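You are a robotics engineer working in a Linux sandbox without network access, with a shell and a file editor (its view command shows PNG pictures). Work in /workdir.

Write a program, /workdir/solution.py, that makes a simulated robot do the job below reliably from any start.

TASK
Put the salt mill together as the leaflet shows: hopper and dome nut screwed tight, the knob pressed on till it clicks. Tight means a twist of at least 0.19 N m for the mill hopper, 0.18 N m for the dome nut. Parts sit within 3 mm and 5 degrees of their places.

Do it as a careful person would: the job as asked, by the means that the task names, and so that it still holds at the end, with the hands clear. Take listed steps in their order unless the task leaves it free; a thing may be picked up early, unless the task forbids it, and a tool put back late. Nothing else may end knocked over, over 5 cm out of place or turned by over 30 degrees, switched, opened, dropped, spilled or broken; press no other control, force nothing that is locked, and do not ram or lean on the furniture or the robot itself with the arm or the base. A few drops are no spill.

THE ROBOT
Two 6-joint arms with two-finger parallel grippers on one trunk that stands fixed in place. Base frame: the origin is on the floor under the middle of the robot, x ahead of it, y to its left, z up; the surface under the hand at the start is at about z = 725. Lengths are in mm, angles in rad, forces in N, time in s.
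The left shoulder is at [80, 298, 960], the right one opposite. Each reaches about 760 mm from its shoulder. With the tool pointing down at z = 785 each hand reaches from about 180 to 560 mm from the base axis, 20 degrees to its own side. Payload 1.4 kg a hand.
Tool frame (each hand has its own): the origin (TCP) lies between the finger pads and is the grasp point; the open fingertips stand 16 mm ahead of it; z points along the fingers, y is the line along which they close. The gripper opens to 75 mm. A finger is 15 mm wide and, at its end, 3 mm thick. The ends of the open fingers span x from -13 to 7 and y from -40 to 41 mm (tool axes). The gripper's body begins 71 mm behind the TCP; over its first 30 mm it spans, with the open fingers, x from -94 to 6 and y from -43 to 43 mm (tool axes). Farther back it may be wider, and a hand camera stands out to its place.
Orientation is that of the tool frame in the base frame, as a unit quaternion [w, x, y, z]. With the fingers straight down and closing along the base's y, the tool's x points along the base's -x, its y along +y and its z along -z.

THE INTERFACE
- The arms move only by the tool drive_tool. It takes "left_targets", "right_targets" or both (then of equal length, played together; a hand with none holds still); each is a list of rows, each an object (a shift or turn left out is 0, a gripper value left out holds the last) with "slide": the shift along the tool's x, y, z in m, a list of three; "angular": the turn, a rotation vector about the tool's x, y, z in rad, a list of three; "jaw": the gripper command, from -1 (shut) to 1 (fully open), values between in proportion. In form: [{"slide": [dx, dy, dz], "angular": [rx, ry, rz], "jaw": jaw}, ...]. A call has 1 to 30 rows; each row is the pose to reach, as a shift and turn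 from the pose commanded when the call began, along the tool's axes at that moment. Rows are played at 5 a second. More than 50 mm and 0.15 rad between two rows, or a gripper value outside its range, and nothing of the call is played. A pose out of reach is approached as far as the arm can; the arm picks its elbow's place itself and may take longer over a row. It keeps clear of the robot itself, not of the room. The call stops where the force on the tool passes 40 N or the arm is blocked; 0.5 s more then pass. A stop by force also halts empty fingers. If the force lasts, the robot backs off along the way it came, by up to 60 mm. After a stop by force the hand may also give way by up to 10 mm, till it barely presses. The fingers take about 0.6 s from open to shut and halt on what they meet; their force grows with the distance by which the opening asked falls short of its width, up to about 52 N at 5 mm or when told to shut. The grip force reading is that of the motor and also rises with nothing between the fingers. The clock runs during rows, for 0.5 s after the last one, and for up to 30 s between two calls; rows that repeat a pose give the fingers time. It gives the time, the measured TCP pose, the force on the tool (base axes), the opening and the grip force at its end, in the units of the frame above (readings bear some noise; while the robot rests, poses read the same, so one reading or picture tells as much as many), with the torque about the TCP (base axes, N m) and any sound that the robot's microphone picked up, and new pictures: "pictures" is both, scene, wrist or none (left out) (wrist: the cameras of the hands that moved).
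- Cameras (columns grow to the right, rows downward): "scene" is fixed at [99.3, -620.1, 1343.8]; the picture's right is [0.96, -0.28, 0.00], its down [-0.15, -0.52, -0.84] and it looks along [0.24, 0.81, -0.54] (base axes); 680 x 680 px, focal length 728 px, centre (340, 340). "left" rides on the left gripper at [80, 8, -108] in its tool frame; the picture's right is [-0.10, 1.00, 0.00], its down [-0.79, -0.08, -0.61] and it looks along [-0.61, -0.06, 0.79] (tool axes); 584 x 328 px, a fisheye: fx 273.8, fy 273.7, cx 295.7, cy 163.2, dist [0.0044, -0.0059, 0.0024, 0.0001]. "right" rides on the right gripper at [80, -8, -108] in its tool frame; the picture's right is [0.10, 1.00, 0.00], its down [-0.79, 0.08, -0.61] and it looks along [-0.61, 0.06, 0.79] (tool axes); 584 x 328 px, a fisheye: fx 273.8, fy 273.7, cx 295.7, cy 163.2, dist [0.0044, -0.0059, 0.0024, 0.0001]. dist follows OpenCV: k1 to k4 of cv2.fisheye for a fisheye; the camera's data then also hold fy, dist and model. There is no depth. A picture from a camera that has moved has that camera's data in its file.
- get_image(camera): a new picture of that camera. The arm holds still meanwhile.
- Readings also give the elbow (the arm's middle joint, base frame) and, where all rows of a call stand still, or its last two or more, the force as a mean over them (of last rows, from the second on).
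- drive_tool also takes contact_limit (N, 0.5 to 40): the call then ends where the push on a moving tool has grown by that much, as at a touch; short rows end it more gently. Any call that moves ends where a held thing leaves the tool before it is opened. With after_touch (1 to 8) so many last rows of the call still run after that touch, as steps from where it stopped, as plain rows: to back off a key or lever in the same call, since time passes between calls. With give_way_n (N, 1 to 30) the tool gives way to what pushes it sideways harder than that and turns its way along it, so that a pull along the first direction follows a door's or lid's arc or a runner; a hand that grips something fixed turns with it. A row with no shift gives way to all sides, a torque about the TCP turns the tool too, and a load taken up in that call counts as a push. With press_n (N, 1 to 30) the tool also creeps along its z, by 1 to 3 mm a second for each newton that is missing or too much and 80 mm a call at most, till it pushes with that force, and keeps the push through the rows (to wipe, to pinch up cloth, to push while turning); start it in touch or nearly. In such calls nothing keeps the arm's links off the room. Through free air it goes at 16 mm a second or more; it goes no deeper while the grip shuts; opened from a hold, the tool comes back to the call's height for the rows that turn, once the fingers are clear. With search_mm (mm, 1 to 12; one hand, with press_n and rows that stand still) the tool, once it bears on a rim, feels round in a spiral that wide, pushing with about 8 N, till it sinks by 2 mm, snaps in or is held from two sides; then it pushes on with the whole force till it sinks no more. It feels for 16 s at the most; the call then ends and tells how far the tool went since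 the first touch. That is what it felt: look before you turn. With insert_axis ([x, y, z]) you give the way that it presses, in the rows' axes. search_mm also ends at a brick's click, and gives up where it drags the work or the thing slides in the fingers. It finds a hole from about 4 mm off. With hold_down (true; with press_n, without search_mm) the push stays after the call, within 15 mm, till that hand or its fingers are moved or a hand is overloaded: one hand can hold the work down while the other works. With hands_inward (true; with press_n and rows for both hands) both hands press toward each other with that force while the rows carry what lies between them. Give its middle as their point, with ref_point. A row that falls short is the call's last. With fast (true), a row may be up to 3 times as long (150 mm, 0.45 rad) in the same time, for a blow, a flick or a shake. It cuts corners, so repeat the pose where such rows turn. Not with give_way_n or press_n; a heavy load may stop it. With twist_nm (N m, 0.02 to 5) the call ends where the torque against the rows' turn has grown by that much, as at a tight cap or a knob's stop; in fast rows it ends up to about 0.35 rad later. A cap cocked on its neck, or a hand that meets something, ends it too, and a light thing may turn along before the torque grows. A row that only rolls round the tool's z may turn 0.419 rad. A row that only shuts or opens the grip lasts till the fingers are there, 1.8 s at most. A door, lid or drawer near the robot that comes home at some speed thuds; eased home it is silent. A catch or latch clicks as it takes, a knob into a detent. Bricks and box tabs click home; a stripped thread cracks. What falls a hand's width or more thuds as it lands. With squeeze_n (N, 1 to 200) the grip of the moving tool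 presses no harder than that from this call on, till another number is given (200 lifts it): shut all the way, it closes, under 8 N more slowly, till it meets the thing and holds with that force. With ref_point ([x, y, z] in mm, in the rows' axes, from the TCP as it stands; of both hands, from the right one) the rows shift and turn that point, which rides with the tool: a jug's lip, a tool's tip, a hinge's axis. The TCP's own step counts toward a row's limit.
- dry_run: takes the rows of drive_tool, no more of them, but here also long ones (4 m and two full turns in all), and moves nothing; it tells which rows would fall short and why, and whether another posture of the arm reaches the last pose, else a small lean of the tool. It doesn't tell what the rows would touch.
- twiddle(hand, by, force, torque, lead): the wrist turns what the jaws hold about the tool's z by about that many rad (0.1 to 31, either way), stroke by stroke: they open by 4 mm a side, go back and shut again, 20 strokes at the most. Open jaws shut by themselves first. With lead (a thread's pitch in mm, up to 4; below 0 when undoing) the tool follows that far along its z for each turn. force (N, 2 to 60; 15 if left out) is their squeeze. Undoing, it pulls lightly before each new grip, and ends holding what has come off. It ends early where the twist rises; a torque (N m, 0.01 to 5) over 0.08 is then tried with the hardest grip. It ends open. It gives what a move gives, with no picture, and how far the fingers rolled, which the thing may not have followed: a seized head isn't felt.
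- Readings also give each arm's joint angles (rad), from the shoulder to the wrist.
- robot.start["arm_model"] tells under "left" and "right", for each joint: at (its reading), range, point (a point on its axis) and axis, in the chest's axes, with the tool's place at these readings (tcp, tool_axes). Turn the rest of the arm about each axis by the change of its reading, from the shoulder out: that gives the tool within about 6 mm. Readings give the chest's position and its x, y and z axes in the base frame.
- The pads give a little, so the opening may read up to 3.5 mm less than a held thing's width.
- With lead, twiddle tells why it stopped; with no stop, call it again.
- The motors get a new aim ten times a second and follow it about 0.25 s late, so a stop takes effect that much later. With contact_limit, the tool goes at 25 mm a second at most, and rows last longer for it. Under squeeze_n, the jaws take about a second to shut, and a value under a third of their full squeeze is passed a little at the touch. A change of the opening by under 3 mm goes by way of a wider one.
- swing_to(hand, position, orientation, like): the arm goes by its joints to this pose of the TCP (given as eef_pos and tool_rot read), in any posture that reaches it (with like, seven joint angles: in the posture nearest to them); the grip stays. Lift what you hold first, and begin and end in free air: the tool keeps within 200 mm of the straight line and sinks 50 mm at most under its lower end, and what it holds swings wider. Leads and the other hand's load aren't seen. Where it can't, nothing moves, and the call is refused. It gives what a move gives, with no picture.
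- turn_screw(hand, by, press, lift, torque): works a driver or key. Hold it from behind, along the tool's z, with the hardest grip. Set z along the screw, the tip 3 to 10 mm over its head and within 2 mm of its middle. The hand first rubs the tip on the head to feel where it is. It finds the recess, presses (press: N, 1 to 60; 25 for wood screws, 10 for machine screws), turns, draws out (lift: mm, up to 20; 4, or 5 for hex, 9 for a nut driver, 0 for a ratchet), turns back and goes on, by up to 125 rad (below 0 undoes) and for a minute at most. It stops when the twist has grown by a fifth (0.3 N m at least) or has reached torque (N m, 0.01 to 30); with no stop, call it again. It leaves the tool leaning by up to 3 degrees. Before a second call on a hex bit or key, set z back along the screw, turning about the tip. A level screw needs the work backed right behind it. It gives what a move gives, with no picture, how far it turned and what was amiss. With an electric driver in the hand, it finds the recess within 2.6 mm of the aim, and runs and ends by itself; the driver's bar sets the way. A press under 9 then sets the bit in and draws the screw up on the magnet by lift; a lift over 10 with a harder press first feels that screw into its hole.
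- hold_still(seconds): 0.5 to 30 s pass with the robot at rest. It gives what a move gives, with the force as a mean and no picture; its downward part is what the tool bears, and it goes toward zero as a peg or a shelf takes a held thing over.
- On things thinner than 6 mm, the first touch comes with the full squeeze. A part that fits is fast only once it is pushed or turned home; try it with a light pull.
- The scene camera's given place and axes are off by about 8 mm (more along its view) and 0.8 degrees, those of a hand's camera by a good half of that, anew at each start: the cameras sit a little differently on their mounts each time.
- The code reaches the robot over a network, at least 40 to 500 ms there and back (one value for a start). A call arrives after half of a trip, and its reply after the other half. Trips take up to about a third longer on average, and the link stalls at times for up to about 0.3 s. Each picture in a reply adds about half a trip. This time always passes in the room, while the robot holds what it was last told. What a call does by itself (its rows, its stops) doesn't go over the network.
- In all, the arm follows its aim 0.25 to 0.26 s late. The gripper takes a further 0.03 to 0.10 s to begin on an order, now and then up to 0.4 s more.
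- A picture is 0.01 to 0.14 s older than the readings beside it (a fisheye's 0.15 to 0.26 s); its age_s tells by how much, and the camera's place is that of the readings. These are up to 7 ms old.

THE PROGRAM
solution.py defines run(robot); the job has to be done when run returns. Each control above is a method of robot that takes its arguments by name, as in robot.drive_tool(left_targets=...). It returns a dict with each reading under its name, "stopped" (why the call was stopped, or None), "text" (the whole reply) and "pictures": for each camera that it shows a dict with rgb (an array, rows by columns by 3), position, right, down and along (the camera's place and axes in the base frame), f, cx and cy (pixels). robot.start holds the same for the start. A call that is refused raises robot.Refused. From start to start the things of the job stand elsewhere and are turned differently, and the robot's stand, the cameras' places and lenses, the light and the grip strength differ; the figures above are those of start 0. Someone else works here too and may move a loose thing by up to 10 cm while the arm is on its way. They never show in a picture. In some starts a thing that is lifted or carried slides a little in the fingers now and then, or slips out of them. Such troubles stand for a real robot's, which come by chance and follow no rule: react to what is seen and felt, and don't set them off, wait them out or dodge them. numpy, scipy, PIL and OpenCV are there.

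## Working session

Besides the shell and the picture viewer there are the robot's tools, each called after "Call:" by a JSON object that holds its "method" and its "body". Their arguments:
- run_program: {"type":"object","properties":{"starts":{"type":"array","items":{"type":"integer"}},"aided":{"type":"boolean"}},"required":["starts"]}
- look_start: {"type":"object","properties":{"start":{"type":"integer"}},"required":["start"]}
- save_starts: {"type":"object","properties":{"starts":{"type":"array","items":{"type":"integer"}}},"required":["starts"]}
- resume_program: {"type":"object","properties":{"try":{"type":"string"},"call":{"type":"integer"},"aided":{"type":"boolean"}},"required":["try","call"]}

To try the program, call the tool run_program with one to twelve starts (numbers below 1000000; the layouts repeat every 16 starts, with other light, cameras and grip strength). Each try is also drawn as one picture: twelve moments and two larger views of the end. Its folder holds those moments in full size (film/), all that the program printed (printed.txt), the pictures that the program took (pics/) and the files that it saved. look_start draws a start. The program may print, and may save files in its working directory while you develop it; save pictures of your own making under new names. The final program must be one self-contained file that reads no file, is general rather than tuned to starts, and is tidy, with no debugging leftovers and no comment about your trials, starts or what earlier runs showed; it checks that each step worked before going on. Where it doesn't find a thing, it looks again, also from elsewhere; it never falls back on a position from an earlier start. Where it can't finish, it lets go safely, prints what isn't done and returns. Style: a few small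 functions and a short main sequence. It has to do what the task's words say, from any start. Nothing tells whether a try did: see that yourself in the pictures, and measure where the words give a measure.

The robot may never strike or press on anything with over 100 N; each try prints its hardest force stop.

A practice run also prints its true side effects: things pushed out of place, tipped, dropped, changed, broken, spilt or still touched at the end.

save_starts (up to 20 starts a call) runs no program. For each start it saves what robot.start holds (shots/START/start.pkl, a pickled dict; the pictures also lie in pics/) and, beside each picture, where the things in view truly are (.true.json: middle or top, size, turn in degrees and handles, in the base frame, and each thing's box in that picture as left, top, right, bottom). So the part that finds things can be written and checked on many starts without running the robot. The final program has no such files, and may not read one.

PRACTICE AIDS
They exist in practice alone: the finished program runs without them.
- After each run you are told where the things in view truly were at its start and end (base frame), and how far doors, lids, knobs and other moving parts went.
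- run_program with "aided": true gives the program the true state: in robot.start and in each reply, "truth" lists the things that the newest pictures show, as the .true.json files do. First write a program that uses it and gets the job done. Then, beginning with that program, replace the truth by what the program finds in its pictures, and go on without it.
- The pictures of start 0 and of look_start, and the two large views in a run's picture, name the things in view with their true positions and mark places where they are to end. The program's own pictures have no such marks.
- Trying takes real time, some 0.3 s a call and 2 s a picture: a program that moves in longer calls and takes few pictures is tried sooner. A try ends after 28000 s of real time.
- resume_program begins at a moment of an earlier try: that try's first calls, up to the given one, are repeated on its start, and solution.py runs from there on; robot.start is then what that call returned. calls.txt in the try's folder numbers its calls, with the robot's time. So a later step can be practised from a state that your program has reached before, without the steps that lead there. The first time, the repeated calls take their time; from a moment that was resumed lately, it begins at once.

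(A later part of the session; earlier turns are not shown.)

```bash
cd /workdir; cat src/f_bench.py src/i_main.py
```

```text
# ---------------------------------------------------------------- the bench: where things are, and ways between them

# What stands around the work, from the foot of the mill's base: leaflet, shelf, bottles and the neighbouring tables.
SURROUNDINGS = Shape(Hull([(x, y, z) for x, z in ((86, 0), (170, 212), (280, 0)) for y in (-265, 245)]),
                     box((105, 600), (-310, 900), (278, 700)), box((-117, 280), (303, 470), (0, 208)),
                     box((-190, 280), (370, 900), (0, 60)), box((-260, 400), (-800, -288), (-50, 16)),
                     box((-200, 400), (-800, -335), (0, 62)))
TRUNK = Shape(box((-150, 162), (-400, 400), (0, 845)), *[box((-50, 150), (y - 85, y + 85), (0, 1000)) for y in (-300, 300)])
TABLE_LOW, TABLE_HIGH = np.array([-235, -280]), np.array([85, 300])
YAWS = {"base": range(-24, 25, 4), "drawer": range(0, 360, 6), "crank": range(0, 360, 5), "spindle rest": range(0, 90, 6)}
FIRST_LOOKS = ((330, 260, 990, -45, 20, 15), (340, 150, 985, 20, 35, 0), (330, 30, 975, 0, 12, 10),
               (320, 60, 1040, -25, 30, 10), (330, 170, 965, -5, -5, 0))
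CLOSER_LOOKS = ((-170, 170, 900, 0, 0, 0), (-180, 30, 890, -15, 5, 10), (-70, 60, 910, -35, 25, 0),
                (-120, 120, 880, 25, 40, -10), (-50, 190, 920, -10, 22, 15), (-110, 180, 900, -70, 15, 0))

# Balls (x, y, z, radius) that fill a finger and the rest of the hand, in the tool's frame.
FINGER_BALLS = np.array([(x, r, z, r) for z, r, xs in ((14.5, 1.7, (5.5, -2)), (6, 3, (4, -8)), (-4, 4, (3, -6, -15)),
                         (-18, 6, (1, -12, -25)), (-35, 9.5, (-2, -20, -40)), (-50, 13, (-6, -30, -55, -80))) for x in xs])
HAND_BALLS = np.array([(x, y, -75, 20) for x in (-14, -44, -74) for y in (-27, 0, 27)] + [(-88, 0, -94, 20)]
                      + [(-44, 0, z, 33) for z in (-110, -140, -170)] + [(x, 0, -123, 11) for x in (5, 30, 55)]
                      + [(90, y, -120, 19) for y in (-9, 9)])
LINK_BALLS = [(3, (x, 0, z), 37) for x, z in ((-80, 74), (-50, 74), (-60, 35), (0, 0))] + [
    (2, (-60, 0, z), 40) for z in (50, 100, 150, 200)] + [(2, (0, 0, 0), 55)]


def mirrored(side, x, y, z, yaw, pitch, roll, origin=(0, 0)):
    """A pose given for the left hand, for either hand."""
    sign = -SIGN[side]
    return tool((origin[0] + x, origin[1] + sign * y, z), sign * yaw, pitch, sign * roll)


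def balls_of(frames, opening):
    """An arm as balls, the fingers' first."""
    hand = np.vstack([(FINGER_BALLS + [0, opening / 2, 0, 0]) * [1, sign, 1, 1] for sign in (-1, 1)] + [HAND_BALLS])
    return np.vstack([np.c_[apply(frames[6], hand[:, :3]), hand[:, 3]]]
                     + [np.r_[apply(frames[link], centre), radius] for link, centre, radius in LINK_BALLS])


def clearest(views, shape, pose):
    points = apply(pose, shape.inside)
    return sorted(views, key=lambda view: -view.sees(points).mean() / np.linalg.norm(view.pose[:3, 3] - pose[:3, 3]))[:6]


class Bench:
    """What the robot knows of the table, and its ways of looking and moving there."""

    def __init__(self, robot):
        self.arms = {side: Arm(robot, side) for side in SIGN}
        self.arms["left"].other, self.arms["right"].other = self.arms["right"], self.arms["left"]
        self.poses, self.room = {}, [(TRUNK, np.eye(4))]
        self.sight, self.origin, self.built = None, None, {"base": np.eye(4)}
        self.mishaps, self.chance = 0, np.random.default_rng(0)

    def things(self, *but):
        return [(SHAPES[name], pose) for name, pose in self.poses.items() if name not in but]

    def holder(self, name):
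        return next((arm for arm in self.arms.values() if arm.held == name), None)

    def clearance(self, arm, poses, opening, things, theirs=None, load=None):
        """The room that the arm has at each pose of the hand."""
        postures = [arm.frames(np.clip(arm.joints_at(pose), LOWEST - 0.1, HIGHEST + 0.1)) for pose in poses]
        balls = np.array([balls_of(frames, opening) for frames in postures])
        room = distance_to(things + self.room, balls[..., :3], 80)
        body = slice(2 * len(FINGER_BALLS), None)
        room[:, body] = np.minimum(room[:, body], balls[:, body, 2] - TABLE)
        if theirs is not None:
            room = np.minimum(room, (cdist(balls[..., :3].reshape(-1, 3), theirs[:, :3]) - theirs[:, 3] - 10).min(1).reshape(room.shape))
        room = (room - balls[..., 3]).min(1)
        if load is not None:
            carried = np.array([apply(frames[6], load) for frames in postures])
            room = np.minimum(room, distance_to(things + self.room, carried, 40).min(1) - 2)
        return room

    def way_to(self, arm, goal, opening):
        """The clearest of several ways up, over and down."""
        load = apply(arm.grip, SHAPES[arm.held].inside) if arm.held else None
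        start, ways = arm.pose, []
        theirs = balls_of(arm.other.frames(arm.other.joints), arm.other.opening)
        for rise, pull in product((0, 40, 90, 150), (0, 90, -50)):
            top = max(start[2, 3], goal[2, 3]) + rise
            corners = [start] + [moved(pose, (-pull, 0, top - pose[2, 3])) for pose in (start, goal)] + [goal]
            for way in [corners] + [[start, goal]] * (rise == pull == 0):
                poses = [pose for a, b in zip(way, way[1:]) for pose in between(a, b, 28)]
                room = self.clearance(arm, poses, opening, self.things(), theirs, load)
                strain = sum(max(0, -slack(arm.joints_at(pose))) for pose in poses)
                ways.append(((np.maximum(28 - room, 0) ** 2).sum() + 3 * len(poses) + 600 * strain, room, poses))
        _, room, poses = min(ways, key=lambda way: way[0])
        if room.min() < min(-3, room[0] - 3):
            raise Trouble("no free way")
        return [start] + poses

    def travel(self, arm, goal, opening=None):
        """Moves the hand to goal, clear of all things."""
        for _ in range(2):
            way = self.way_to(arm, goal, max(opening or 0, arm.opening))
            arm.follow(way[1:-1] + between(*way[-2:], 10), opening, rest=2)
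            if np.linalg.norm((arm.pose - goal)[:3, 3]) < 35:
                before = arm.readings_at(way[-2])
                return arm.learn_friction(before, np.sign(arm.q - before) * (np.abs(arm.q - before) > 0.012))
        raise Trouble(f"the {arm.side} hand does not get there")

    def park(self, arm):
        goal = mirrored(arm.side, 300, 350, 1020, 0, 10, 0)
        if np.linalg.norm(goal - arm.pose) > 40:
            self.travel(arm, goal)

    def look(self, arm):
        view = self.sight.locate(arm.picture())
        arm.errors, arm.play = self.sight.errors[arm.side], view.play
        return view

    def pictures_from(self, looks, origin=(0, 0)):
        """Pictures from both hands; after trouble their places shift a little."""
        views, origin = [], np.add(origin, bool(self.mishaps) * self.chance.uniform(-22, 22, 2))
        for arm in [arm for arm in self.arms.values() if not arm.held]:
            self.park(arm.other)
            for look in looks:
                poses = [moved(mirrored(arm.side, *look, origin), rise * UP) for rise in range(0, 121, 30)]
                self.travel(arm, poses[self.clearance(arm, poses, 75, self.things()).clip(max=20).argmax()], 75)
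                views.append(arm.picture())
        return views

    def calibrate(self, views):
        self.sight = Sight(views)
        for arm in self.arms.values():
            arm.errors = self.sight.errors[arm.side]

    def level(self, views):
        """Corrects the robot's stand so that the things found have their feet on the table."""
        feet = np.array([pose[:3, 3] for name, pose in self.poses.items() if name != "spindle"])
        middle = feet.mean(0)
        slope = np.linalg.lstsq(feet[:, :2] - middle[:2], feet[:, 2] - middle[2], rcond=None)[0]
        change = frame((*middle[:2], TABLE), rot([-slope[1], slope[0], 0])) @ frame(-middle)
        self.poses = {name: upright(apply(change, pose[:3, 3]), heading(pose)) for name, pose in self.poses.items()}
        self.sight.points = apply(change, self.sight.points)
        for item in views + list(self.arms.values()):
            item.stand = change @ item.stand
        for view in views:
            view.place(self.sight.errors[view.side])

    def find_base(self, views):
        self.calibrate(views)
        if not self.find("base", Plan(views, (300, -200), (720, 300))):
            raise Trouble("the base was not found")
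        self.level(views)

    def survey(self):
        """Calibrates both arms by sight, and finds the base and then all other things."""
        self.poses, self.room = {}, self.room[:1]
        views = self.pictures_from(FIRST_LOOKS)
        self.find_base(views)
        self.origin = self.poses["base"][:2, 3]
        self.room.append((SURROUNDINGS, frame((*self.origin, TABLE))))
        views += self.pictures_from(CLOSER_LOOKS, self.origin)
        self.find_base(views)
        self.find_loose(views)
        self.level(views)

    def find_loose(self, views):
        self.poses = {name: pose for name, pose in self.poses.items() if name in self.built or pose[2, 3] > TABLE + 40}
        plan = Plan(views, self.origin + TABLE_LOW, self.origin + TABLE_HIGH)
        for name in SHAPES:
            if name not in self.poses and not self.holder(name):
                self.find(name, plan)

    def search(self):
        """Looks over the table again, for the mill and the loose things."""
        views = [self.sight.locate(view) for view in self.pictures_from(CLOSER_LOOKS, self.origin)]
        if not self.measure(["base"], clearest(views, SHAPES["base"], self.poses["base"]), least=0.3):
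            self.poses = {"base": self.poses["base"]}
            self.find("base", Plan(views, self.poses["base"][:2, 3] - 130, self.poses["base"][:2, 3] + 130))
        self.set_mill(self.poses["base"])
        self.find_loose(views)

    def set_mill(self, base):
        """Notes that the base, with all that is built on it, stands on the table there."""
        base = upright((*base[:2, 3], TABLE), heading(base))
        self.poses.update({name: base @ pose for name, pose in self.built.items()})

    def find(self, name, plan):
        """Seeks a thing in a plan of the table, by its edges and its colour."""
        shape, others, found = SHAPES[name], self.things(name), []
        if name == "spindle":
            candidates = [(0.5, moved(pose, 6 * UP)) for other, pose in self.poses.items() if other == "spindle rest"]
        else:
            candidates = [(score, pose) for score, pose in plan.candidates(shape, [upright((0, 0, 0), yaw) for yaw in np.radians(YAWS.get(name, [0]))], 24)
                          if distance_to(others, apply(pose, shape.inside), -99).min() > 0]
        for score, pose in candidates[:6]:
            if found and max(merit for merit, _ in found) > 0.6 and score < 0.6 * candidates[0][0]:
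                break
            views = clearest(plan.views, shape, pose)
            motion, quality = fit([(shape, pose)], views, np.r_[2, 2, 2, 0, 0, 0.04 * (name in YAWS)], others, pose[:3, 3])
            found.append((quality + score / 2 - plan.discolour(shape, motion @ pose, views), motion @ pose))
        score, pose = max(found, key=lambda pair: pair[0], default=(0, None))
        if score > 0.45:
            self.poses[name] = pose
        return score > 0.45

    def measure(self, names, views, shift=3.0, height=1.2, lean=0.0, spin=0.05, along=(), least=0.2):
        """Corrects the pose of things, as one body, from views; things named in along go with them. Tells if they are there."""
        spread = np.r_[shift, shift, height, lean, lean, spin * (names[0] in YAWS)]
        motion, quality = fit([(SHAPES[name], self.poses[name]) for name in names], views, spread,
                              self.things(*names) + self.loads(), self.poses[names[0]][:3, 3])
        self.note("measure", names, views, motion, quality)
        if quality > least:
            self.poses.update({name: motion @ self.poses[name] for name in {*names, *along}})
        return quality > least

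    def loads(self):
        """The parts that are held, and the hands that hold them."""
        return [thing for arm in self.arms.values() if arm.held
                for thing in [(SHAPES[arm.held], arm.part)] + hand_shapes(arm.pose, arm.opening + 2)]

    def measure_grip(self, arm, views, lean=0.03):
        """Corrects the pose of the held part in the hand, allowing for a slip if it fits badly; tells if it is there."""
        hand, fits, shiny = views[0].hand, [], arm.held == "spindle"
        for slip, spread in [(0, [1.5, 0.7, 1.5, 0.008, lean, 0.06])] + [(slip, [3, 0.7, 3, 0.02, 0.09, 0.06]) for slip in (0, -7, -14, 7)]:
            start = moved(hand @ arm.squared(), slip * UP)
            spread = np.array(spread) * [1, 0.4 if shiny else 1, 1, 0.4 if shiny else 1, 1, arm.held in YAWS]
            motion, quality = fit([(SHAPES[arm.held], start)], views, spread, self.things() + self.loads()[1:],
                                  apply(hand, (0, 0, 10)), turn(2, np.radians(tool_angles(hand)[0])))
            fits.append((quality - 0.04 * bool(fits) - abs(slip) / 700, motion @ start))
            if quality > 0.6:
                break
        quality, pose = max(fits, key=lambda pair: pair[0])
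        self.note("grip", [arm.held], views, pose @ inverse(hand @ arm.grip), quality)
        if quality > 0.15:
            arm.grip = inverse(hand) @ pose
        if quality > 0.55 and not shiny:
            arm.middle += 0.25 * (apply(arm.grip, arm.hold.point)[1] - arm.middle)
        return quality > 0.15


# ---------------------------------------------------------------- the job

TRIES = 4
STEPS = (
    ("find the parts", Assembly.survey),
    ("put the drawer in", Assembly.insert_drawer),
    ("push the drawer home", Assembly.shut_drawer),
    ("draw the base within reach", Assembly.draw_near),
    ("put the burr ring in", lambda job: job.stack("burr ring")),
    ("put the spindle in", Assembly.insert_spindle),
    ("put the hopper on", lambda job: job.stack("hopper")),
    ("screw the hopper tight", Assembly.screw_hopper),
    ("put the lid on", lambda job: job.stack("lid")),
    ("put the collar on", lambda job: job.stack("collar")),
    ("put the crank on", lambda job: job.stack("crank", range(-30, 121, 15), (24, -24))),
    ("put the dome nut on", lambda job: job.stack("dome nut")),
    ("screw the dome nut tight", Assembly.screw_nut),
    ("press the knob on", Assembly.press_knob),
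    ("point the crank as the leaflet shows", Assembly.aim_crank),
    ("see that the drawer has stayed home", Assembly.shut_drawer),
)


def attempt(robot, job, label, step):
    """Tries a step; after trouble it frees the hands, looks the table over and tries again. Tells if it was done."""
    for count in range(TRIES):
        try:
            job.mishaps = count
            if count and step is not Assembly.survey:
                job.free_hands()
                job.search()
            step(job)
            return True
        except (Trouble, robot.Refused) as trouble:
            print(f"Trying to {label}: {trouble}")
    return False


def withdraw(robot, job):
    """Puts down what is held and takes both hands away from the work."""
    try:
        if any(arm.held for arm in job.arms.values()):
            job.free_hands()
        for arm in job.arms.values():
            job.park(arm)
    except (Trouble, robot.Refused) as trouble:
        print(f"Taking the hands away: {trouble}")


def run(robot):
    job, to_do = Assembly(robot), list(STEPS)
    while to_do and attempt(robot, job, *to_do[0]):
        to_do.pop(0)
    withdraw(robot, job)
    print("Not done: " + "; ".join(label for label, _ in to_do) if to_do else "The mill is put together.")
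```

```bash
cd /workdir; cat src/g_hands.py src/d_arm.py
```

```text
# ---------------------------------------------------------------- picking up and putting down

Grip = namedtuple("Grip", "point width opening lift yaws pitches")
ANY, PITCHES = range(0, 360, 15), (20, 27, 34, 41)

# How far down the fingertips reach on each part, its width there, the opening to come with, the hand's way up and its headings.
GRIPS = {
    "base": Grip((0, 0, 72), 47.4, 68, 30, ANY, PITCHES),
    "drawer": Grip((-16, 0, 22), 56, 75, 40, (0, 180), PITCHES[:2]),
    "burr ring": Grip((0, 0, 10.5), 35.4, 55, 32, ANY, PITCHES),
    "spindle": Grip((0, 0, 50), 12, 36, 35, ANY, PITCHES),
    "hopper": Grip((0, 0, 32), 57.4, 75, 40, ANY, PITCHES),
    "lid": Grip((0, 0, 11), 26, 46, 32, ANY, PITCHES),
    "collar": Grip((0, 0, 1.2), 33.2, 53, 30, ANY, PITCHES[:3]),
    "crank": Grip((0, 0, 1.2), 24.4, 44, 35, (-25, -12, 0, 12, 25, 170, 180, 190), PITCHES[:3]),
    "dome nut": Grip((0, 0, 1.5), 26.2, 46, 35, ANY, PITCHES[:3]),
    "knob": Grip((0, 0, 11), 29.6, 50, 40, ANY, PITCHES),
}
# Other grips, which serve only to turn a part or to set it aside.
SPARE_GRIPS = {
    "drawer": [Grip((36.5, 0, 22), 5, 26, 35, (90, 270), PITCHES[:2]), Grip((-42, 0, 32), 6, 26, 30, (90, 270), PITCHES[:2])],
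    "crank": [Grip((45, 0, 0.5), 12, 30, 35, (0, 180), PITCHES[:2]), Grip((70, 0, 8), 6.4, 26, 30, ANY[::2], PITCHES[:2])],
}
Choice = namedtuple("Choice", "cost arm grip grasp goal")
NO_CHOICE = Choice(50, None, None, None, None)
SURROUND = Shape(ring(0, 100, 0, 100))


def grasp_of(grip, yaw, pitch):
    """The hand's pose in the part's frame."""
    return tool(grip.point + 5.5 * np.sin(np.radians(pitch)) * UP, yaw, pitch) @ frame(-FINGERTIP)


def grips(arm, grip):
    return max(-4.5, 1 - grip.width) < arm.opening - grip.width < 2


def spun(pose, yaws):
    return [pose @ upright((0, 0, 0), yaw) for yaw in np.radians(yaws)]


class Hands(Bench):
    """Picks parts up and puts them down."""

    def awkwardness(self, arm, name, grip, hand, rise, known):
        """The cost of having the hand at a pose and rise mm above it; over 50 it cannot be done. Chance varies it after trouble."""
        key = (arm.side, rise, *np.round(hand[:3], 1).ravel() + 0.0)
        if key not in known:
            poses = [hand, moved(hand, rise * UP)]
            joints = [arm.joints_at(pose) for pose in poses]
            free = min(map(slack, joints))
            room = self.clearance(arm, poses, grip.opening, self.things(name)).min() if free > 0 else 0
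            known[key] = 99 if room < 2 else ((max(0, 16 - room) / 5) ** 2 + (max(0, 0.3 - free) / 0.15) ** 2 + (joints[0][5] / 1.3) ** 2
                                              + ((tool_angles(hand)[1] - 18) / 20) ** 2 + self.mishaps * self.chance.random())
        return known[key]

    def choose(self, name, start, goals, hover=30, known=None, sweep=(0,), spare=()):
        """The best arm and grasp for bringing a part from start to one of the goals."""
        known, best = {} if known is None else known, NO_CHOICE
        for arm, grip in product(self.arms.values(), [GRIPS[name], *spare]):
            for grasp in [grasp_of(grip, yaw, pitch) for yaw, pitch in product(grip.yaws, grip.pitches)]:
                cost = self.awkwardness(arm, name, grip, start @ grasp, grip.lift, known) + 2 * (grip in spare)
                for goal in goals if cost < best.cost else ():
                    total = cost + max(self.awkwardness(arm, name, grip, moved(pose, 14 * UP) @ grasp, hover - 14, known)
                                       for pose in spun(goal, sweep))
                    if total < best.cost:
                        best = Choice(total, arm, grip, grasp, goal)
        return best

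    def free_spots(self, name, here, keep_free):
        """Free poses on the table for a part, in groups by place; roomy places near here come first."""
        shape, things, groups = SHAPES[name], self.things(name) + self.room + list(keep_free), []
        low, high = self.origin + TABLE_LOW + (20, 10), self.origin + TABLE_HIGH
        room_at = lambda points: np.minimum(distance_to(things, points, 150), np.minimum(points[:, :2] - low, high - points[:, :2]).min(1) + 12)
        spots = np.array(list(product(np.arange(low[0], high[0], 12), np.arange(low[1], high[1], 12), [TABLE])))
        room = room_at(spots + 4 * UP)
        merit = np.minimum(room, 40 + shape.half[:2].max()) - 0.05 * np.linalg.norm(spots - here[:3, 3], axis=1)
        while len(groups) < 7 and merit.max() > 0:
            spot = spots[merit.argmax()]
            poses = [pose @ frame(-shape.middle * [1, 1, 0]) for pose in spun(frame(spot), range(0, 360, 30))]
            groups.append([pose for pose in poses if room_at(apply(pose, shape.inside)).min() > 14])
            merit[np.linalg.norm(spots - spot, axis=1) < 45] = 0
        return groups

    def pick(self, name, choice):
        """Looks at a part from above and grips it."""
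        arm, grip = choice.arm, choice.grip
        if arm is None:
            raise Trouble(f"the {name} is out of reach")
        self.park(arm.other)
        if self.poses[name][2, 3] < TABLE + 12:
            self.poses[name][2, 3] = TABLE + 6 * (name == "spindle")
        self.travel(arm, moved(self.poses[name] @ choice.grasp, grip.lift * UP), grip.opening)
        if not self.measure([name], [self.look(arm)], least=0.28):
            if name not in self.built:
                del self.poses[name]
            raise Trouble(f"the {name} is not where it was seen")
        hand = self.poses[name] @ choice.grasp
        arm.go(moved(hand, 6 * UP), 12)
        arm.go(hand, 4)
        arm.settle(hand, FINGERTIP, 1.2, 1.2, tries=6)
        arm.jaws(0, squeeze_n=200)
        if not grips(arm, grip):
            arm.jaws(grip.opening)
            arm.rise(grip.lift)
            raise Trouble(f"the fingers missed the {name}")
        arm.held, arm.hold, arm.grip = name, grip, inverse(arm.pose) @ self.poses.pop(name)
        arm.grip = arm.squared()
        self.measure_grip(arm, [self.look(arm)], lean=0.005)

    def ease(self, arm, opening):
        """Takes the push off the hand, then opens it."""
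        arm.drive([arm.q + arm.sag + np.clip(arm.aim - arm.q - arm.sag, -FRICTION / 2, FRICTION / 2)])
        arm.jaws(opening)

    def let_go(self, arm, rise=30):
        name = arm.held
        self.poses[name], arm.held = arm.part, None
        self.ease(arm, min(75, arm.opening + 16))
        arm.rise(rise)
        return name

    def put_down(self, arm, goal):
        """Stands the held part on the table."""
        self.travel(arm, moved(goal, 22 * UP) @ inverse(arm.grip))
        arm.go(moved(goal, -1.5 * UP) @ inverse(arm.grip), 6)
        name = self.let_go(arm, arm.hold.lift)
        self.poses[name] = upright((*self.poses[name][:2, 3], TABLE), heading(self.poses[name]) * (name in YAWS))
        self.measure([name], [self.look(arm)])

    def way_aside(self, name, keep_free, then=(), sweep=(0,)):
        """The best choice for moving a part to a free place; with then, to one from which it can be brought to such a goal."""
        known, options = {}, [(999, NO_CHOICE)]
        for goals in self.free_spots(name, self.poses[name], keep_free):
            for goal in goals:
                choice = self.choose(name, self.poses[name], [goal], known=known, spare=SPARE_GRIPS.get(name, ()))
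                if choice.arm:
                    options.append((choice.cost + (self.choose(name, goal, then, 30, known, sweep).cost if then else 0), choice))
            if min(cost for cost, _ in options) < 5:
                break
        return min(options, key=lambda option: option[0])[1]

    def make_room(self, name, keep_free):
        """Sets aside the nearest loose neighbour of a part that cannot be gripped."""
        away = lambda other: np.linalg.norm((self.poses[other] - self.poses[name])[:2, 3])
        zone = [*keep_free, (SURROUND, self.poses[name])]
        for other in sorted(set(self.poses) - {name, "spindle", "spindle rest", *self.built}, key=away)[:3]:
            choice = self.way_aside(other, zone)
            if choice.arm and away(other) < 130:
                return self.move(other, choice)

    def move(self, name, choice):
        self.pick(name, choice)
        choice.arm.rise(25)
        self.put_down(choice.arm, choice.goal)

    def set_aside(self, name, keep_free, then=(), sweep=(0,)):
        choice = self.way_aside(name, keep_free, then, sweep)
        if not choice.arm:
            self.make_room(name, keep_free)
            choice = self.way_aside(name, keep_free, then, sweep)
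        self.move(name, choice)

    def clear(self, zone, but):
        """Sets aside the parts that stand in a zone."""
        for name in self.standing_in(zone, but):
            self.set_aside(name, zone)

    def standing_in(self, zone, but):
        return [name for name, pose in self.poses.items()
                if name not in but and distance_to(zone, apply(pose, SHAPES[name].inside)).min() < 0]

    def handiest(self, arm, goals, hover=30):
        """The goal that the held part can best be brought to."""
        return min(goals, key=lambda goal: self.awkwardness(arm, arm.held, arm.hold, moved(goal, 14 * UP) @ inverse(arm.grip), hover - 14, {}))

    def fetch(self, name, goals, hover, keep_free=(), sweep=(0,)):
        """Picks a part up so that it can be brought to one of the goals; returns the arm and that goal."""
        if self.holder(name):
            return self.holder(name), self.handiest(self.holder(name), goals, hover)
        if name not in self.poses:
            raise Trouble(f"the {name} was not found")
        choice = self.choose(name, self.poses[name], goals, hover, sweep=sweep)
        for bearable in (20, 30, 49):
            if choice.cost > bearable:
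                if name == "spindle":
                    self.make_room(name, keep_free)
                else:
                    self.set_aside(name, keep_free, [moved(goal, (hover - 30) * UP) for goal in goals], sweep)
                choice = self.choose(name, self.poses[name], goals, hover, sweep=sweep)
        self.pick(name, choice)
        choice.arm.rise(25, 6)
        return choice.arm, choice.goal


# ---------------------------------------------------------------- moving a soft arm

STIFFNESS = np.array([80.0, 80, 80, 40, 10, 10])
FRICTION = np.array([0.004, 0.022, 0.013, 0.013, 0.0105, 0.0115])
SCATTER = np.array([0.002, 0.005, 0.005, 0.005, 0.003, 0.003])
BACKLASH = np.array([0.0027, 0.001, 0.0, 0.0005, 0.0023, 0.0015])
FINGERTIP = np.array([1.5, 0, 16])


class Trouble(Exception):
    """A step did not go as planned; it may be tried again."""


def between(start, end, step):
    """Poses on the straight way from start to end."""
    a, b = tool_angles(start), tool_angles(end)
    count = int(max(np.linalg.norm(end[:3, 3] - start[:3, 3]) / step, np.linalg.norm(b - a) / 5)) + 1
    return [tool(row[:3], *row[3:]) for row in np.linspace(np.r_[start[:3, 3], a], np.r_[end[:3, 3], b], count + 1)[1:]]


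class Arm:
    """One arm. Poses are true ones; q are the motors' readings and aim is their command."""

    def __init__(self, robot, side):
        self.robot, self.side = robot, side
        self.stand, self.errors, self.play, self.lag = np.eye(4), USUAL_ERRORS, np.zeros(6), np.zeros(6)
        self.q, self.sag, self.friction = np.zeros(6), np.zeros(6), FRICTION
        self.held, self.hold, self.grip, self.middle = None, None, None, 0.8
        self.other, self.heard = None, ""
        self.read(robot.start)
        self.relax()

    def read(self, reply):
        q = joints_read(self.side, reply)
        self.lag = np.clip(self.lag - (q - self.q), -BACKLASH, BACKLASH)
        self.play = self.play * np.exp(-4 * np.abs(q - self.q).max())
        self.q, self.opening = q, reply[f"{self.side}_grip_width"]
        self.heard += str(reply.get("heard", ""))

    def relax(self):
        """Commands the pose in which the arm stands, which ends any push and makes the command known."""
        self.aim = allowed(self.side, self.q)
        pose = chain(self.side, self.aim)[6]
        quaternion = np.roll(Rotation.from_matrix(pose[:3, :3]).as_quat(), 1)
        self.read(self.robot.swing_to(hand=self.side, position=pose[:3, 3].tolist(), orientation=quaternion.tolist()))

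    @property
    def joints(self):
        return true_joints(self.side, self.q + self.lag, self.errors) + self.play

    @property
    def pose(self):
        return self.frames(self.joints)[6]

    @property
    def part(self):
        return self.pose @ self.grip

    def squared(self):
        """The held part's pose in the hand, set square and midway between the pads."""
        point, axis = apply(self.grip, self.hold.point), self.grip[:3, 2]
        return frame((point[0], self.middle, point[2]), rot(np.cross(axis, axis * [1, 0, 1]))) @ frame(-point) @ self.grip

    def frames(self, joints):
        return self.stand @ chain(self.side, joints)

    def joints_at(self, pose):
        return joints_for(self.side, inverse(self.stand) @ pose)

    def readings_at(self, pose):
        joints = self.joints_at(pose)
        q = joints - (self.joints - self.q)
        return q + joints - self.play - true_joints(self.side, q + self.lag, self.errors)

    def lead(self, q, force, torque=(0, 0, 0)):
        """By how much the command must lead the joints for the hand to exert a force (N) and torque (N m)."""
        frames = self.frames(q + self.joints - self.q)
        return jacobian(self.side, frames, frames[6, :3, 3]).T @ np.r_[np.array(force) / 1000, torque] / STIFFNESS

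    def drive(self, aims, opening=None, **options):
        """Plays joint commands as rows."""
        jaw = {} if opening is None else {"jaw": float(np.clip(opening / 37.5 - 1, -1, 1))}
        while len(aims):
            aims, back = self.smoothed(aims), inverse(chain(self.side, self.aim)[6])
            steps = [back @ chain(self.side, aim)[6] for aim in aims[:30]]
            rows = [{"slide": (step[:3, 3] / 1000).tolist(), "angular": rotvec(step[:3, :3]).tolist(), **jaw} for step in steps]
            reply = self.robot.drive_tool(**{f"{self.side}_targets": rows}, **options)
            self.aim, aims = aims[len(rows) - 1], aims[30:]
            self.read(reply)
            self.other.read(reply)
            if reply["stopped"] or "out of reach" in reply["text"]:
                self.relax()
            if reply["stopped"]:
                self.other.aim = self.other.q
                raise Trouble(reply["stopped"])

    def aims_for(self, poses):
        """Commands that lead each joint through poses by its friction."""
        aims, expected = [self.aim], self.q
        for q in map(self.readings_at, poses):
            way = np.sign(q - expected) * (np.abs(q - expected) > 0.002)
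            kept = expected + self.sag + np.clip(aims[-1] - expected - self.sag, -self.friction, self.friction)
            aims.append(np.where(way, q + self.sag + way * (self.friction + BACKLASH) + np.abs(way) * self.lag, kept))
            expected = np.where(way, q, expected)
        return aims[1:]

    def smoothed(self, aims):
        """Puts in commands between those that are too far apart for a row."""
        rows, rest = [self.aim], [allowed(self.side, aim) for aim in aims]
        while rest:
            step = inverse(chain(self.side, rows[-1])[6]) @ chain(self.side, rest[0])[6]
            if np.linalg.norm(step[:3, 3]) > 48 or np.linalg.norm(rotvec(step[:3, :3])) > 0.145:
                rest.insert(0, (rows[-1] + rest[0]) / 2)
            else:
                rows.append(rest.pop(0))
        return rows[1:]

    def follow(self, poses, opening=None, force=(0, 0, 0), rest=1, **options):
        """Moves through poses, with a push if one is given; the fingers go to the opening first."""
        aims = [aim + self.lead(aim, force) for aim in self.aims_for(poses)]
        self.drive([self.aim] * (opening is not None) + aims + aims[-1:] * rest, opening, **options)

    def go(self, pose, step=25, **how):
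        self.follow(between(self.pose, pose, step), **how)

    def rise(self, height, step=10):
        self.go(moved(self.pose, height * UP), step)

    def jaws(self, opening, **options):
        self.drive([self.aim] * 2, opening, **options)

    def nudge(self, change, brace=0):
        """Turns some joints a little; the others rest in the middle of their friction."""
        way = np.sign(change)
        self.drive([self.q + self.sag + brace + change + way * (self.friction + BACKLASH) + np.abs(way) * self.lag] * 2)

    def dip(self, depth):
        """Lowers the hand by the shoulder alone, which keeps it in line better than all joints together."""
        self.nudge(np.eye(6)[1] * depth / np.hypot(*(self.pose[:3, 3] - shoulder(self.side))[:2]), -0.003 * np.eye(6)[2])

    def settle(self, goal, point, tolerance=0.5, height=1.5, gap=0, tries=12):
        """Brings a point of the hand to where the goal has it, or to a dip of gap above that, by the fewest joints."""
        for _ in range(tries):
            frames = self.frames(self.joints)
            slopes = jacobian(self.side, frames, apply(frames[6], point))
            miss = np.r_[apply(goal, point) - apply(frames[6], point), rotvec(goal[:3, :3] @ frames[6, :3, :3].T)]
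            weights = np.diag(1 / np.r_[tolerance, tolerance, height, 0.022, 0.022, 0.035])
            weights[:2, 2] = -bool(gap) * slopes[:2, 1] / slopes[2, 1] / tolerance
            slopes, miss = weights @ slopes, weights @ (miss + gap * slopes[:, 1] / slopes[2, 1])
            if np.hypot(*miss[:2]) < 1 and np.abs(miss).max() < 1:
                return
            changes = [np.linalg.pinv(slopes * used) @ miss * used for used in np.array(list(product((0, 1), repeat=6)))[1:]]
            change = min(changes, key=lambda change: ((miss - slopes @ change) ** 2).sum() + 0.1 * ((slopes * SCATTER * (change != 0)) ** 2).sum())
            before = self.q
            self.nudge(change)
            self.learn_friction(before, np.sign(change))

    def learn_friction(self, before, way):
        """After a free move from the joint angles before, notes how much lead each joint has needed."""
        surplus = way * (self.aim - self.q - self.sag) - np.abs(way) * self.friction
        surplus = np.where(way * (self.q - before) > 0.002, surplus, np.maximum(surplus, 0.005) * np.abs(way)).clip(-0.012, 0.012)
        self.sag = np.clip(self.sag + 0.18 * way * surplus, -0.8 * FRICTION, 0.8 * FRICTION)
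        self.friction = np.clip(self.friction + 0.18 * surplus, 0.6 * FRICTION, 1.5 * FRICTION)

    def twist(self):
        """The clockwise torque (N m) that the wrist's springs put on what the fingertips hold."""
        frames = self.frames(self.joints)
        share = np.linalg.solve(jacobian(self.side, frames, apply(frames[6], FINGERTIP)), -np.eye(6)[5])
        return (share * STIFFNESS * (self.aim - self.q - np.sign(share) * FRICTION))[4:].sum()

    def picture(self):
        return View(self.side, self.robot.get_image(camera=self.side)["pictures"][self.side], self.opening, self.lag, self.stand)
```

```bash
cd /workdir; cat src/a_geometry.py src/e_find.py; cat plan_test.py
```

```text
from collections import namedtuple
from itertools import combinations, product

import cv2
import numpy as np
from scipy.sparse import coo_matrix
from scipy.sparse.csgraph import connected_components
from scipy.spatial import ConvexHull
from scipy.spatial.distance import cdist
from scipy.spatial.transform import Rotation

TABLE = 725.0
UP = np.array([0.0, 0.0, 1.0])
SIGN = {"left": -1, "right": 1}


# ---------------------------------------------------------------- geometry

def rot(vector):
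    return Rotation.from_rotvec(vector).as_matrix()


def rotvec(matrix):
    return Rotation.from_matrix(matrix).as_rotvec()


def turn(axis, angle):
    """Rotation about the x, y or z axis (0, 1 or 2)."""
    matrix, (i, j) = np.eye(3), ((1, 2), (2, 0), (0, 1))[axis]
    matrix[i, i] = matrix[j, j] = np.cos(angle)
    matrix[j, i], matrix[i, j] = np.sin(angle), -np.sin(angle)
    return matrix


def frame(position=(0, 0, 0), rotation=np.eye(3)):
    pose = np.eye(4)
    pose[:3, :3], pose[:3, 3] = rotation, position
    return pose


def upright(position, yaw=0.0):
    return frame(position, turn(2, yaw))


def tool(position, yaw=0.0, pitch=0.0, roll=0.0):
    """Tool pose: fingers down, leaning forward by pitch and heading along yaw (degrees)."""
    yaw, pitch, roll = np.radians([yaw, pitch, roll])
    return frame(position, turn(2, yaw) @ turn(1, np.pi - pitch) @ turn(0, roll))


def tool_angles(pose):
    return Rotation.from_matrix(pose[:3, :3] * [-1, 1, -1]).as_euler("ZYX", degrees=True) * [1, -1, -1]


def moved(pose, shift):
    return frame(shift) @ pose


def apply(pose, points):
    return np.asarray(points, float) @ pose[:3, :3].T + pose[:3, 3]


def inverse(pose):
    return frame(-pose[:3, :3].T @ pose[:3, 3], pose[:3, :3].T)


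def heading(pose):
    return np.arctan2(pose[1, 0], pose[0, 0])


def wrap(angle, period=2 * np.pi):
    return (angle + period / 2) % period - period / 2


def tilt(pose):
    return np.arccos(np.clip(pose[2, 2], -1, 1))


def unit(vectors):
    return vectors / np.maximum(np.linalg.norm(vectors, axis=-1, keepdims=True), 1e-9)


def skew(vectors):
    return np.cross(np.eye(3), vectors[..., None, :])


# ---------------------------------------------------------------- the arm's kinematics

LINKS = np.array([(0, 0, 0), (20, 0, 0), (0, 0, 264), (-60, 0, 245), (0, 0, 73.9), (0, 0, 0), (44, 0, 166.4)])
AXES = (2, 1, 1, 1, 0, 2)
LOWEST = np.array([-1.6, -1.45, 0.54, -1.47, 0.12, -1.98])
HIGHEST = np.array([1.9, 1.95, 2.9, 1.47, 3.02, 1.98])
MASSES = ((1.5, (0, 0, 130)), (1.0, (-55, 0, 125)), (0.5, (-50, 0, 55)), (0.4, (0, 0, 0)), (0.65, (5, 0, 75)))


def shoulder(side):
    return np.array([60.0, -300.0 * SIGN[side], 960.0])


def senses(side):
    return np.array([SIGN[side], 1, 1, 1, SIGN[side], SIGN[side]])


def chain(side, q):
    """Frames of the six links and of the tool."""
    angles = senses(side) * (q - [0, 0, 0, 0, np.pi / 2, 0])
    frames = [frame(shoulder(side))]
    for link, axis, angle in zip(LINKS, AXES, angles):
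        frames.append(frames[-1] @ frame(link, turn(axis, angle)))
    return np.array(frames[1:] + [frames[-1] @ frame(LINKS[6])])


def jacobian(side, frames, point):
    axes = frames[range(6), :3, AXES] * senses(side)[:, None]
    return np.vstack([np.cross(axes, point - frames[:6, :3, 3]).T, axes.T])


def gravity_torque(side, frames):
    torque = np.zeros(6)
    for link, (mass, centre) in enumerate(MASSES, 1):
        torque[:link + 1] -= 0.00981 * mass * jacobian(side, frames, apply(frames[link], centre))[2, :link + 1]
    return torque


def joints_for(side, pose, straightest=0.25):
    """Joint angles for a tool pose; one beyond the straightest elbow's reach is drawn back level."""
    wrist = apply(pose, -LINKS[6]) - shoulder(side)
    azimuth = np.arctan2(wrist[1], wrist[0])
    local = turn(2, -azimuth) @ pose[:3, :3]
    swing, lean = -np.arcsin(np.clip(local[1, 2], -1, 1)), np.arctan2(local[0, 2], local[2, 2]) % (2 * np.pi)
    roll = heading(turn(0, -swing) @ turn(1, -lean) @ local)
    out = np.hypot(*wrist[:2]) - LINKS[1, 0] - LINKS[4, 2] * np.sin(lean)
    high = wrist[2] - LINKS[4, 2] * np.cos(lean)
    upper, fore = np.linalg.norm(LINKS[2:4], axis=1)
    crook = np.arctan2(-LINKS[3, 0], LINKS[3, 2])
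    out = min(out, np.sqrt(max(upper ** 2 + fore ** 2 + 2 * upper * fore * np.cos(straightest - crook) - high ** 2, 0)))
    bend = np.arccos(np.clip((out ** 2 + high ** 2 - upper ** 2 - fore ** 2) / (2 * upper * fore), -1, 1))
    lift = np.arctan2(out, high) - np.arctan2(fore * np.sin(bend), upper + fore * np.cos(bend))
    elbow = bend + crook
    return senses(side) * [azimuth, lift, elbow, lean - lift - elbow, swing, roll] + [0, 0, 0, 0, np.pi / 2, 0]


def joints_read(side, reply):
    """The motors' angles, from the coarse reading of the joints and the finer one of the tool."""
    q = np.radians(np.round(np.degrees(np.delete(reply[f"{side}_joint angles"], 2)), 1))
    frames, weights = chain(side, q), np.array([0.005] * 3 + [0.85] * 3)
    rotation = Rotation.from_quat(np.roll(reply[f"{side}_tool_rot"], -1)).as_matrix()
    miss = np.r_[reply[f"{side}_eef_pos"] - frames[6, :3, 3], rotvec(rotation @ frames[6, :3, :3].T)] * weights
    slopes = jacobian(side, frames, frames[6, :3, 3]) * weights[:, None]
    return q + np.linalg.solve(slopes.T @ slopes + np.eye(6), slopes.T @ miss)


def allowed(side, q):
    """The nearest command that the joints allow."""
    if q[2] < LOWEST[2] - 0.04:
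        q = joints_for(side, chain(side, q)[6], LOWEST[2] - 0.04)
    return np.clip(q, LOWEST - 0.04, HIGHEST + 0.04)


def slack(q):
    """How far the joints are from their limits (rad)."""
    return min(np.min(q - LOWEST), np.min(HIGHEST - q))


# ---------------------------------------------------------------- finding things on the table

CELL, MARGIN = 1.5, 90


class Plan:
    """The edges that several views agree on, as maps seen from above, one for each height."""

    def __init__(self, views, low, high):
        self.views, self.maps = views, {}
        self.grid = np.stack(np.meshgrid(*[np.arange(a, b, CELL) for a, b in zip(low, high)], indexing="ij"), -1)

    def edges_at(self, height):
        if height not in self.maps:
            points = np.dstack([self.grid, np.full(self.grid.shape[:2], TABLE + height)])[::4, ::4]
            size = np.array(points.shape[1::-1]) * 4
            stretch = lambda coarse: cv2.warpAffine(coarse.astype(np.float32), np.eye(2, 3) * 4, size, borderMode=cv2.BORDER_REPLICATE)
            total, weights = 0, 0.3
            for view in self.views:
                pixels, offset = stretch(view.pixels(points)), view.pose[:3, 3] - points
                weight = stretch(offset[..., 2] * 300 ** 2 / np.linalg.norm(offset, axis=2) ** 3).clip(0, 2)
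                weight *= cv2.remap(view.free, pixels, None, cv2.INTER_NEAREST)
                tones = cv2.remap(view.tones, pixels, None, cv2.INTER_LINEAR)
                slope = cv2.Sobel(tones, -1, 0, 1) + 1j * cv2.Sobel(tones, -1, 1, 0)
                total = total + weight * (slope ** 2).sum(2) / ((np.abs(slope) ** 2).sum(2) + 9)
                weights = weights + weight
            self.maps[height] = [np.pad(cv2.GaussianBlur(part / weights, (0, 0), 0.8), MARGIN) for part in (total.real, total.imag)]
        return self.maps[height]

    def candidates(self, shape, poses, count):
        """The likeliest places of a shape that rests on the table in one of the given poses."""
        best, which = np.zeros(self.grid.shape[:2], np.float32), np.zeros(self.grid.shape[:2], int)
        for k, pose in enumerate(poses):
            starts, ends = edges_of(shape, pose, np.array([9.0, 5, 3000]), 4.5)
            points, along = (starts + ends) / 2, (ends - starts) @ [1, 1j, 0]
            seen = (np.abs(along) > 1.5) & (distance_to([(shape, pose)], points + SIGHT_LINE * UP) > -0.6).all(0)
            seen &= distance_to([(shape, pose)], points + 9 * UP) > 0.5
            score = np.zeros_like(best)
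            for point, way in zip(points[seen], -(along[seen] / np.abs(along[seen])) ** 2):
                i, j = np.round(point[:2] / CELL).astype(int) + MARGIN
                for edges, factor in zip(self.edges_at(5 * round(point[2] / 5)), (way.real, way.imag)):
                    cv2.scaleAdd(edges[i:i + score.shape[0], j:j + score.shape[1]], factor, score, score)
            score /= seen.sum()
            which[score > best] = k
            best = np.maximum(best, score)
        peaks = np.argwhere((best == cv2.dilate(best, np.ones((13, 13)))) & (best > 0))
        peaks = peaks[np.argsort(-best[tuple(peaks.T)])[:count]]
        return [(best[i, j], moved(poses[which[i, j]], (*self.grid[i, j], TABLE))) for i, j in peaks]

    def discolour(self, shape, pose, views):
        """A penalty for a colour that is not the shape's."""
        if shape.tint is None:
            return 0
        table = np.dstack([self.grid, np.full(self.grid.shape[:2], TABLE)])[::12, ::12].reshape(-1, 3)
        tints = [view.colour(apply(pose, shape.inside)) - view.colour(table[view.sees(table)]) for view in views]
        return max(0, np.linalg.norm(np.median(tints, 0) - shape.tint) - 0.2)
"all steps on true layouts against an ideal arm with no vision: planner feasibility"
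import sys,json,pickle,os,glob,time,numpy as np
src=''.join(open(f).read() for f in sorted(glob.glob('/workdir/src/*.py'))); G={'__name__':'sol'}; exec(compile(src,'src','exec'),G); globals().update({k:v for k,v in G.items() if k[0]!='_'})
NAMES={'base':'salt mill base','drawer':'mill drawer','burr ring':'burr ring','spindle':'mill spindle','spindle rest':'spindle rest','hopper':'mill hopper','lid':'hopper lid','collar':'thrust collar','crank':'mill crank','dome nut':'dome nut','knob':'crank knob'}
def layout(s):
    T={}
    for f in glob.glob(f'/workdir/shots/{s}/pics/*.true.json'):
        X=json.load(open(f)); X=X['things'] if isinstance(X,dict) and 'things' in X else X
        T.update({t['name']:t for t in X})
    for run in glob.glob(f'/workdir/runs/0*_start*/ck_51.pkl'):
        if int(run.split('start')[1].split('/')[0])%16==s: T={**pickle.load(open(run,'rb'))['truth'],**T}
    out={}
    for n,k in NAMES.items():
        if k not in T: continue
        t=T[k]; yaw=np.radians(t['yaw']+(90 if n in('base','drawer') else 0))*(n in YAWS)
        out[n]=upright([*t['centre'][:2],t['foot_top_z'][0]],yaw)@frame({'drawer':(12.5,0,0),'crank':(-32.5,0,0)}.get(n,(0,0,0)))
    if 'spindle' not in out and 'spindle rest' in out: out['spindle']=upright(out['spindle rest'][:3,3]+6*UP)
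    return out
class Fake:
    Refused=RuntimeError
    def __init__(s):
        s.q={k:joints_for(k,mirrored(k,300,350,1020,0,10,0)) for k in SIGN}; s.aim=dict(s.q); s.op={k:75 for k in SIGN}; s.t=0; s.n=0; s.start=s.reply()
    def reply(s):
        r=dict(time_s=s.t,text='',stopped=None); s.n+=1
        for k,q in s.q.items():
            P=chain(k,q)[6]; r.update({k+'_eef_pos':P[:3,3].tolist(),k+'_tool_rot':np.roll(Rotation.from_matrix(P[:3,:3]).as_quat(),1),k+'_joint angles':np.insert(q,2,0),k+'_grip_width':s.op[k]})
        return r
    def drive_tool(s,**kw):
        for k in s.q:
            P=chain(k,s.aim[k])[6]
            for w in kw.get(k+'_targets',[]):
                s.aim[k]=joints_for(k,P@frame(np.array(w['slide'])*1000,rot(w['angular']))); s.q[k]=s.aim[k]-np.clip(s.aim[k]-s.q[k],-FRICTION,FRICTION); s.t+=0.2
                if 'jaw' in w: s.op[k]=(w['jaw']+1)*37.5 or WIDTH[0]
        s.t+=0.9; return s.reply()
    def swing_to(s,hand,**kw): s.aim[hand]=s.q[hand].copy(); s.t+=1; return s.reply()
WIDTH=[0]; LOG=[]; CNT=[0]
class V: support=0
def look(self,arm): v=V(); v.side=arm.side; v.hand=v.pose=arm.pose; return v
_pick,_strokes,_aside,_watch,_read=Hands.pick,Assembly.strokes,Hands.set_aside,Assembly.watch,Arm.read
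def pick(self,name,c):
    if c.arm: WIDTH[0]=c.grip.width-1; LOG.append('%s:%s%.0f'%(name[:4],c.arm.side[0],c.cost))
    return _pick(self,name,c)
def strokes(self,name,h):
    WIDTH[0]=GRIPS[name].width-1; r=_strokes(self,name,h); LOG.append('arc%.0f'%(r[2]-r[3])); return r
def aside(self,name,*a,**k): LOG.append('ASIDE'); return _aside(self,name,*a,**k)
def watch(self,*a):
    r=_watch(self,*a)
    if not r: LOG.append('NOWATCH')
    return r
def twist(self): CNT[0]+=1; return 0.2 if CNT[0]%10<8 else 0.9
def read(self,reply):
    _read(self,reply)
    if self.held=='knob' and self.pose[2,3]<915: self.heard+='snap'
Hands.pick,Assembly.strokes,Hands.set_aside,Assembly.watch,Arm.twist,Arm.read=pick,strokes,aside,watch,twist,read
Bench.look=look; Bench.measure=lambda *a,**k:True; Bench.measure_grip=lambda *a,**k:True; G['fit']=lambda *a,**k:(np.eye(4),0.5); Bench.note=lambda *a:None
Bench.search=lambda self:self.set_mill(self.poses['base'])
Assembly.drawer_gap=lambda self,arm:0
def test(s,seed=None,upto=99):
    LOG.clear(); robot=Fake(); b=Assembly(robot); b.poses=layout(s); b.origin=b.poses['base'][:2,3].copy(); b.room.append((SURROUNDINGS,frame((*b.origin,TABLE)))); t=time.time()
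    miss=[n for n in NAMES if n not in b.poses]
    if seed is not None:
        rng=np.random.default_rng(seed); b.poses={n:moved(p,np.r_[rng.normal(size=2)*[5,5],0]*0+np.r_[np.random.default_rng(seed).normal(size=2)*8,0]) for n,p in b.poses.items()}; b.origin=b.poses['base'][:2,3].copy(); b.room[1]=(SURROUNDINGS,frame((*b.origin,TABLE)))
    for label,step in STEPS[1:upto]:
        if not attempt(robot,b,label,step): LOG.append('FAILED '+label); break
    print(s,miss or '',' '.join(LOG),'| %d calls %.0fs cpu %.0f'%(robot.n,robot.t,time.time()-t),flush=True)
if __name__=='__main__':
    for s in eval(sys.argv[1]): test(s,*map(eval,sys.argv[2:]))
```

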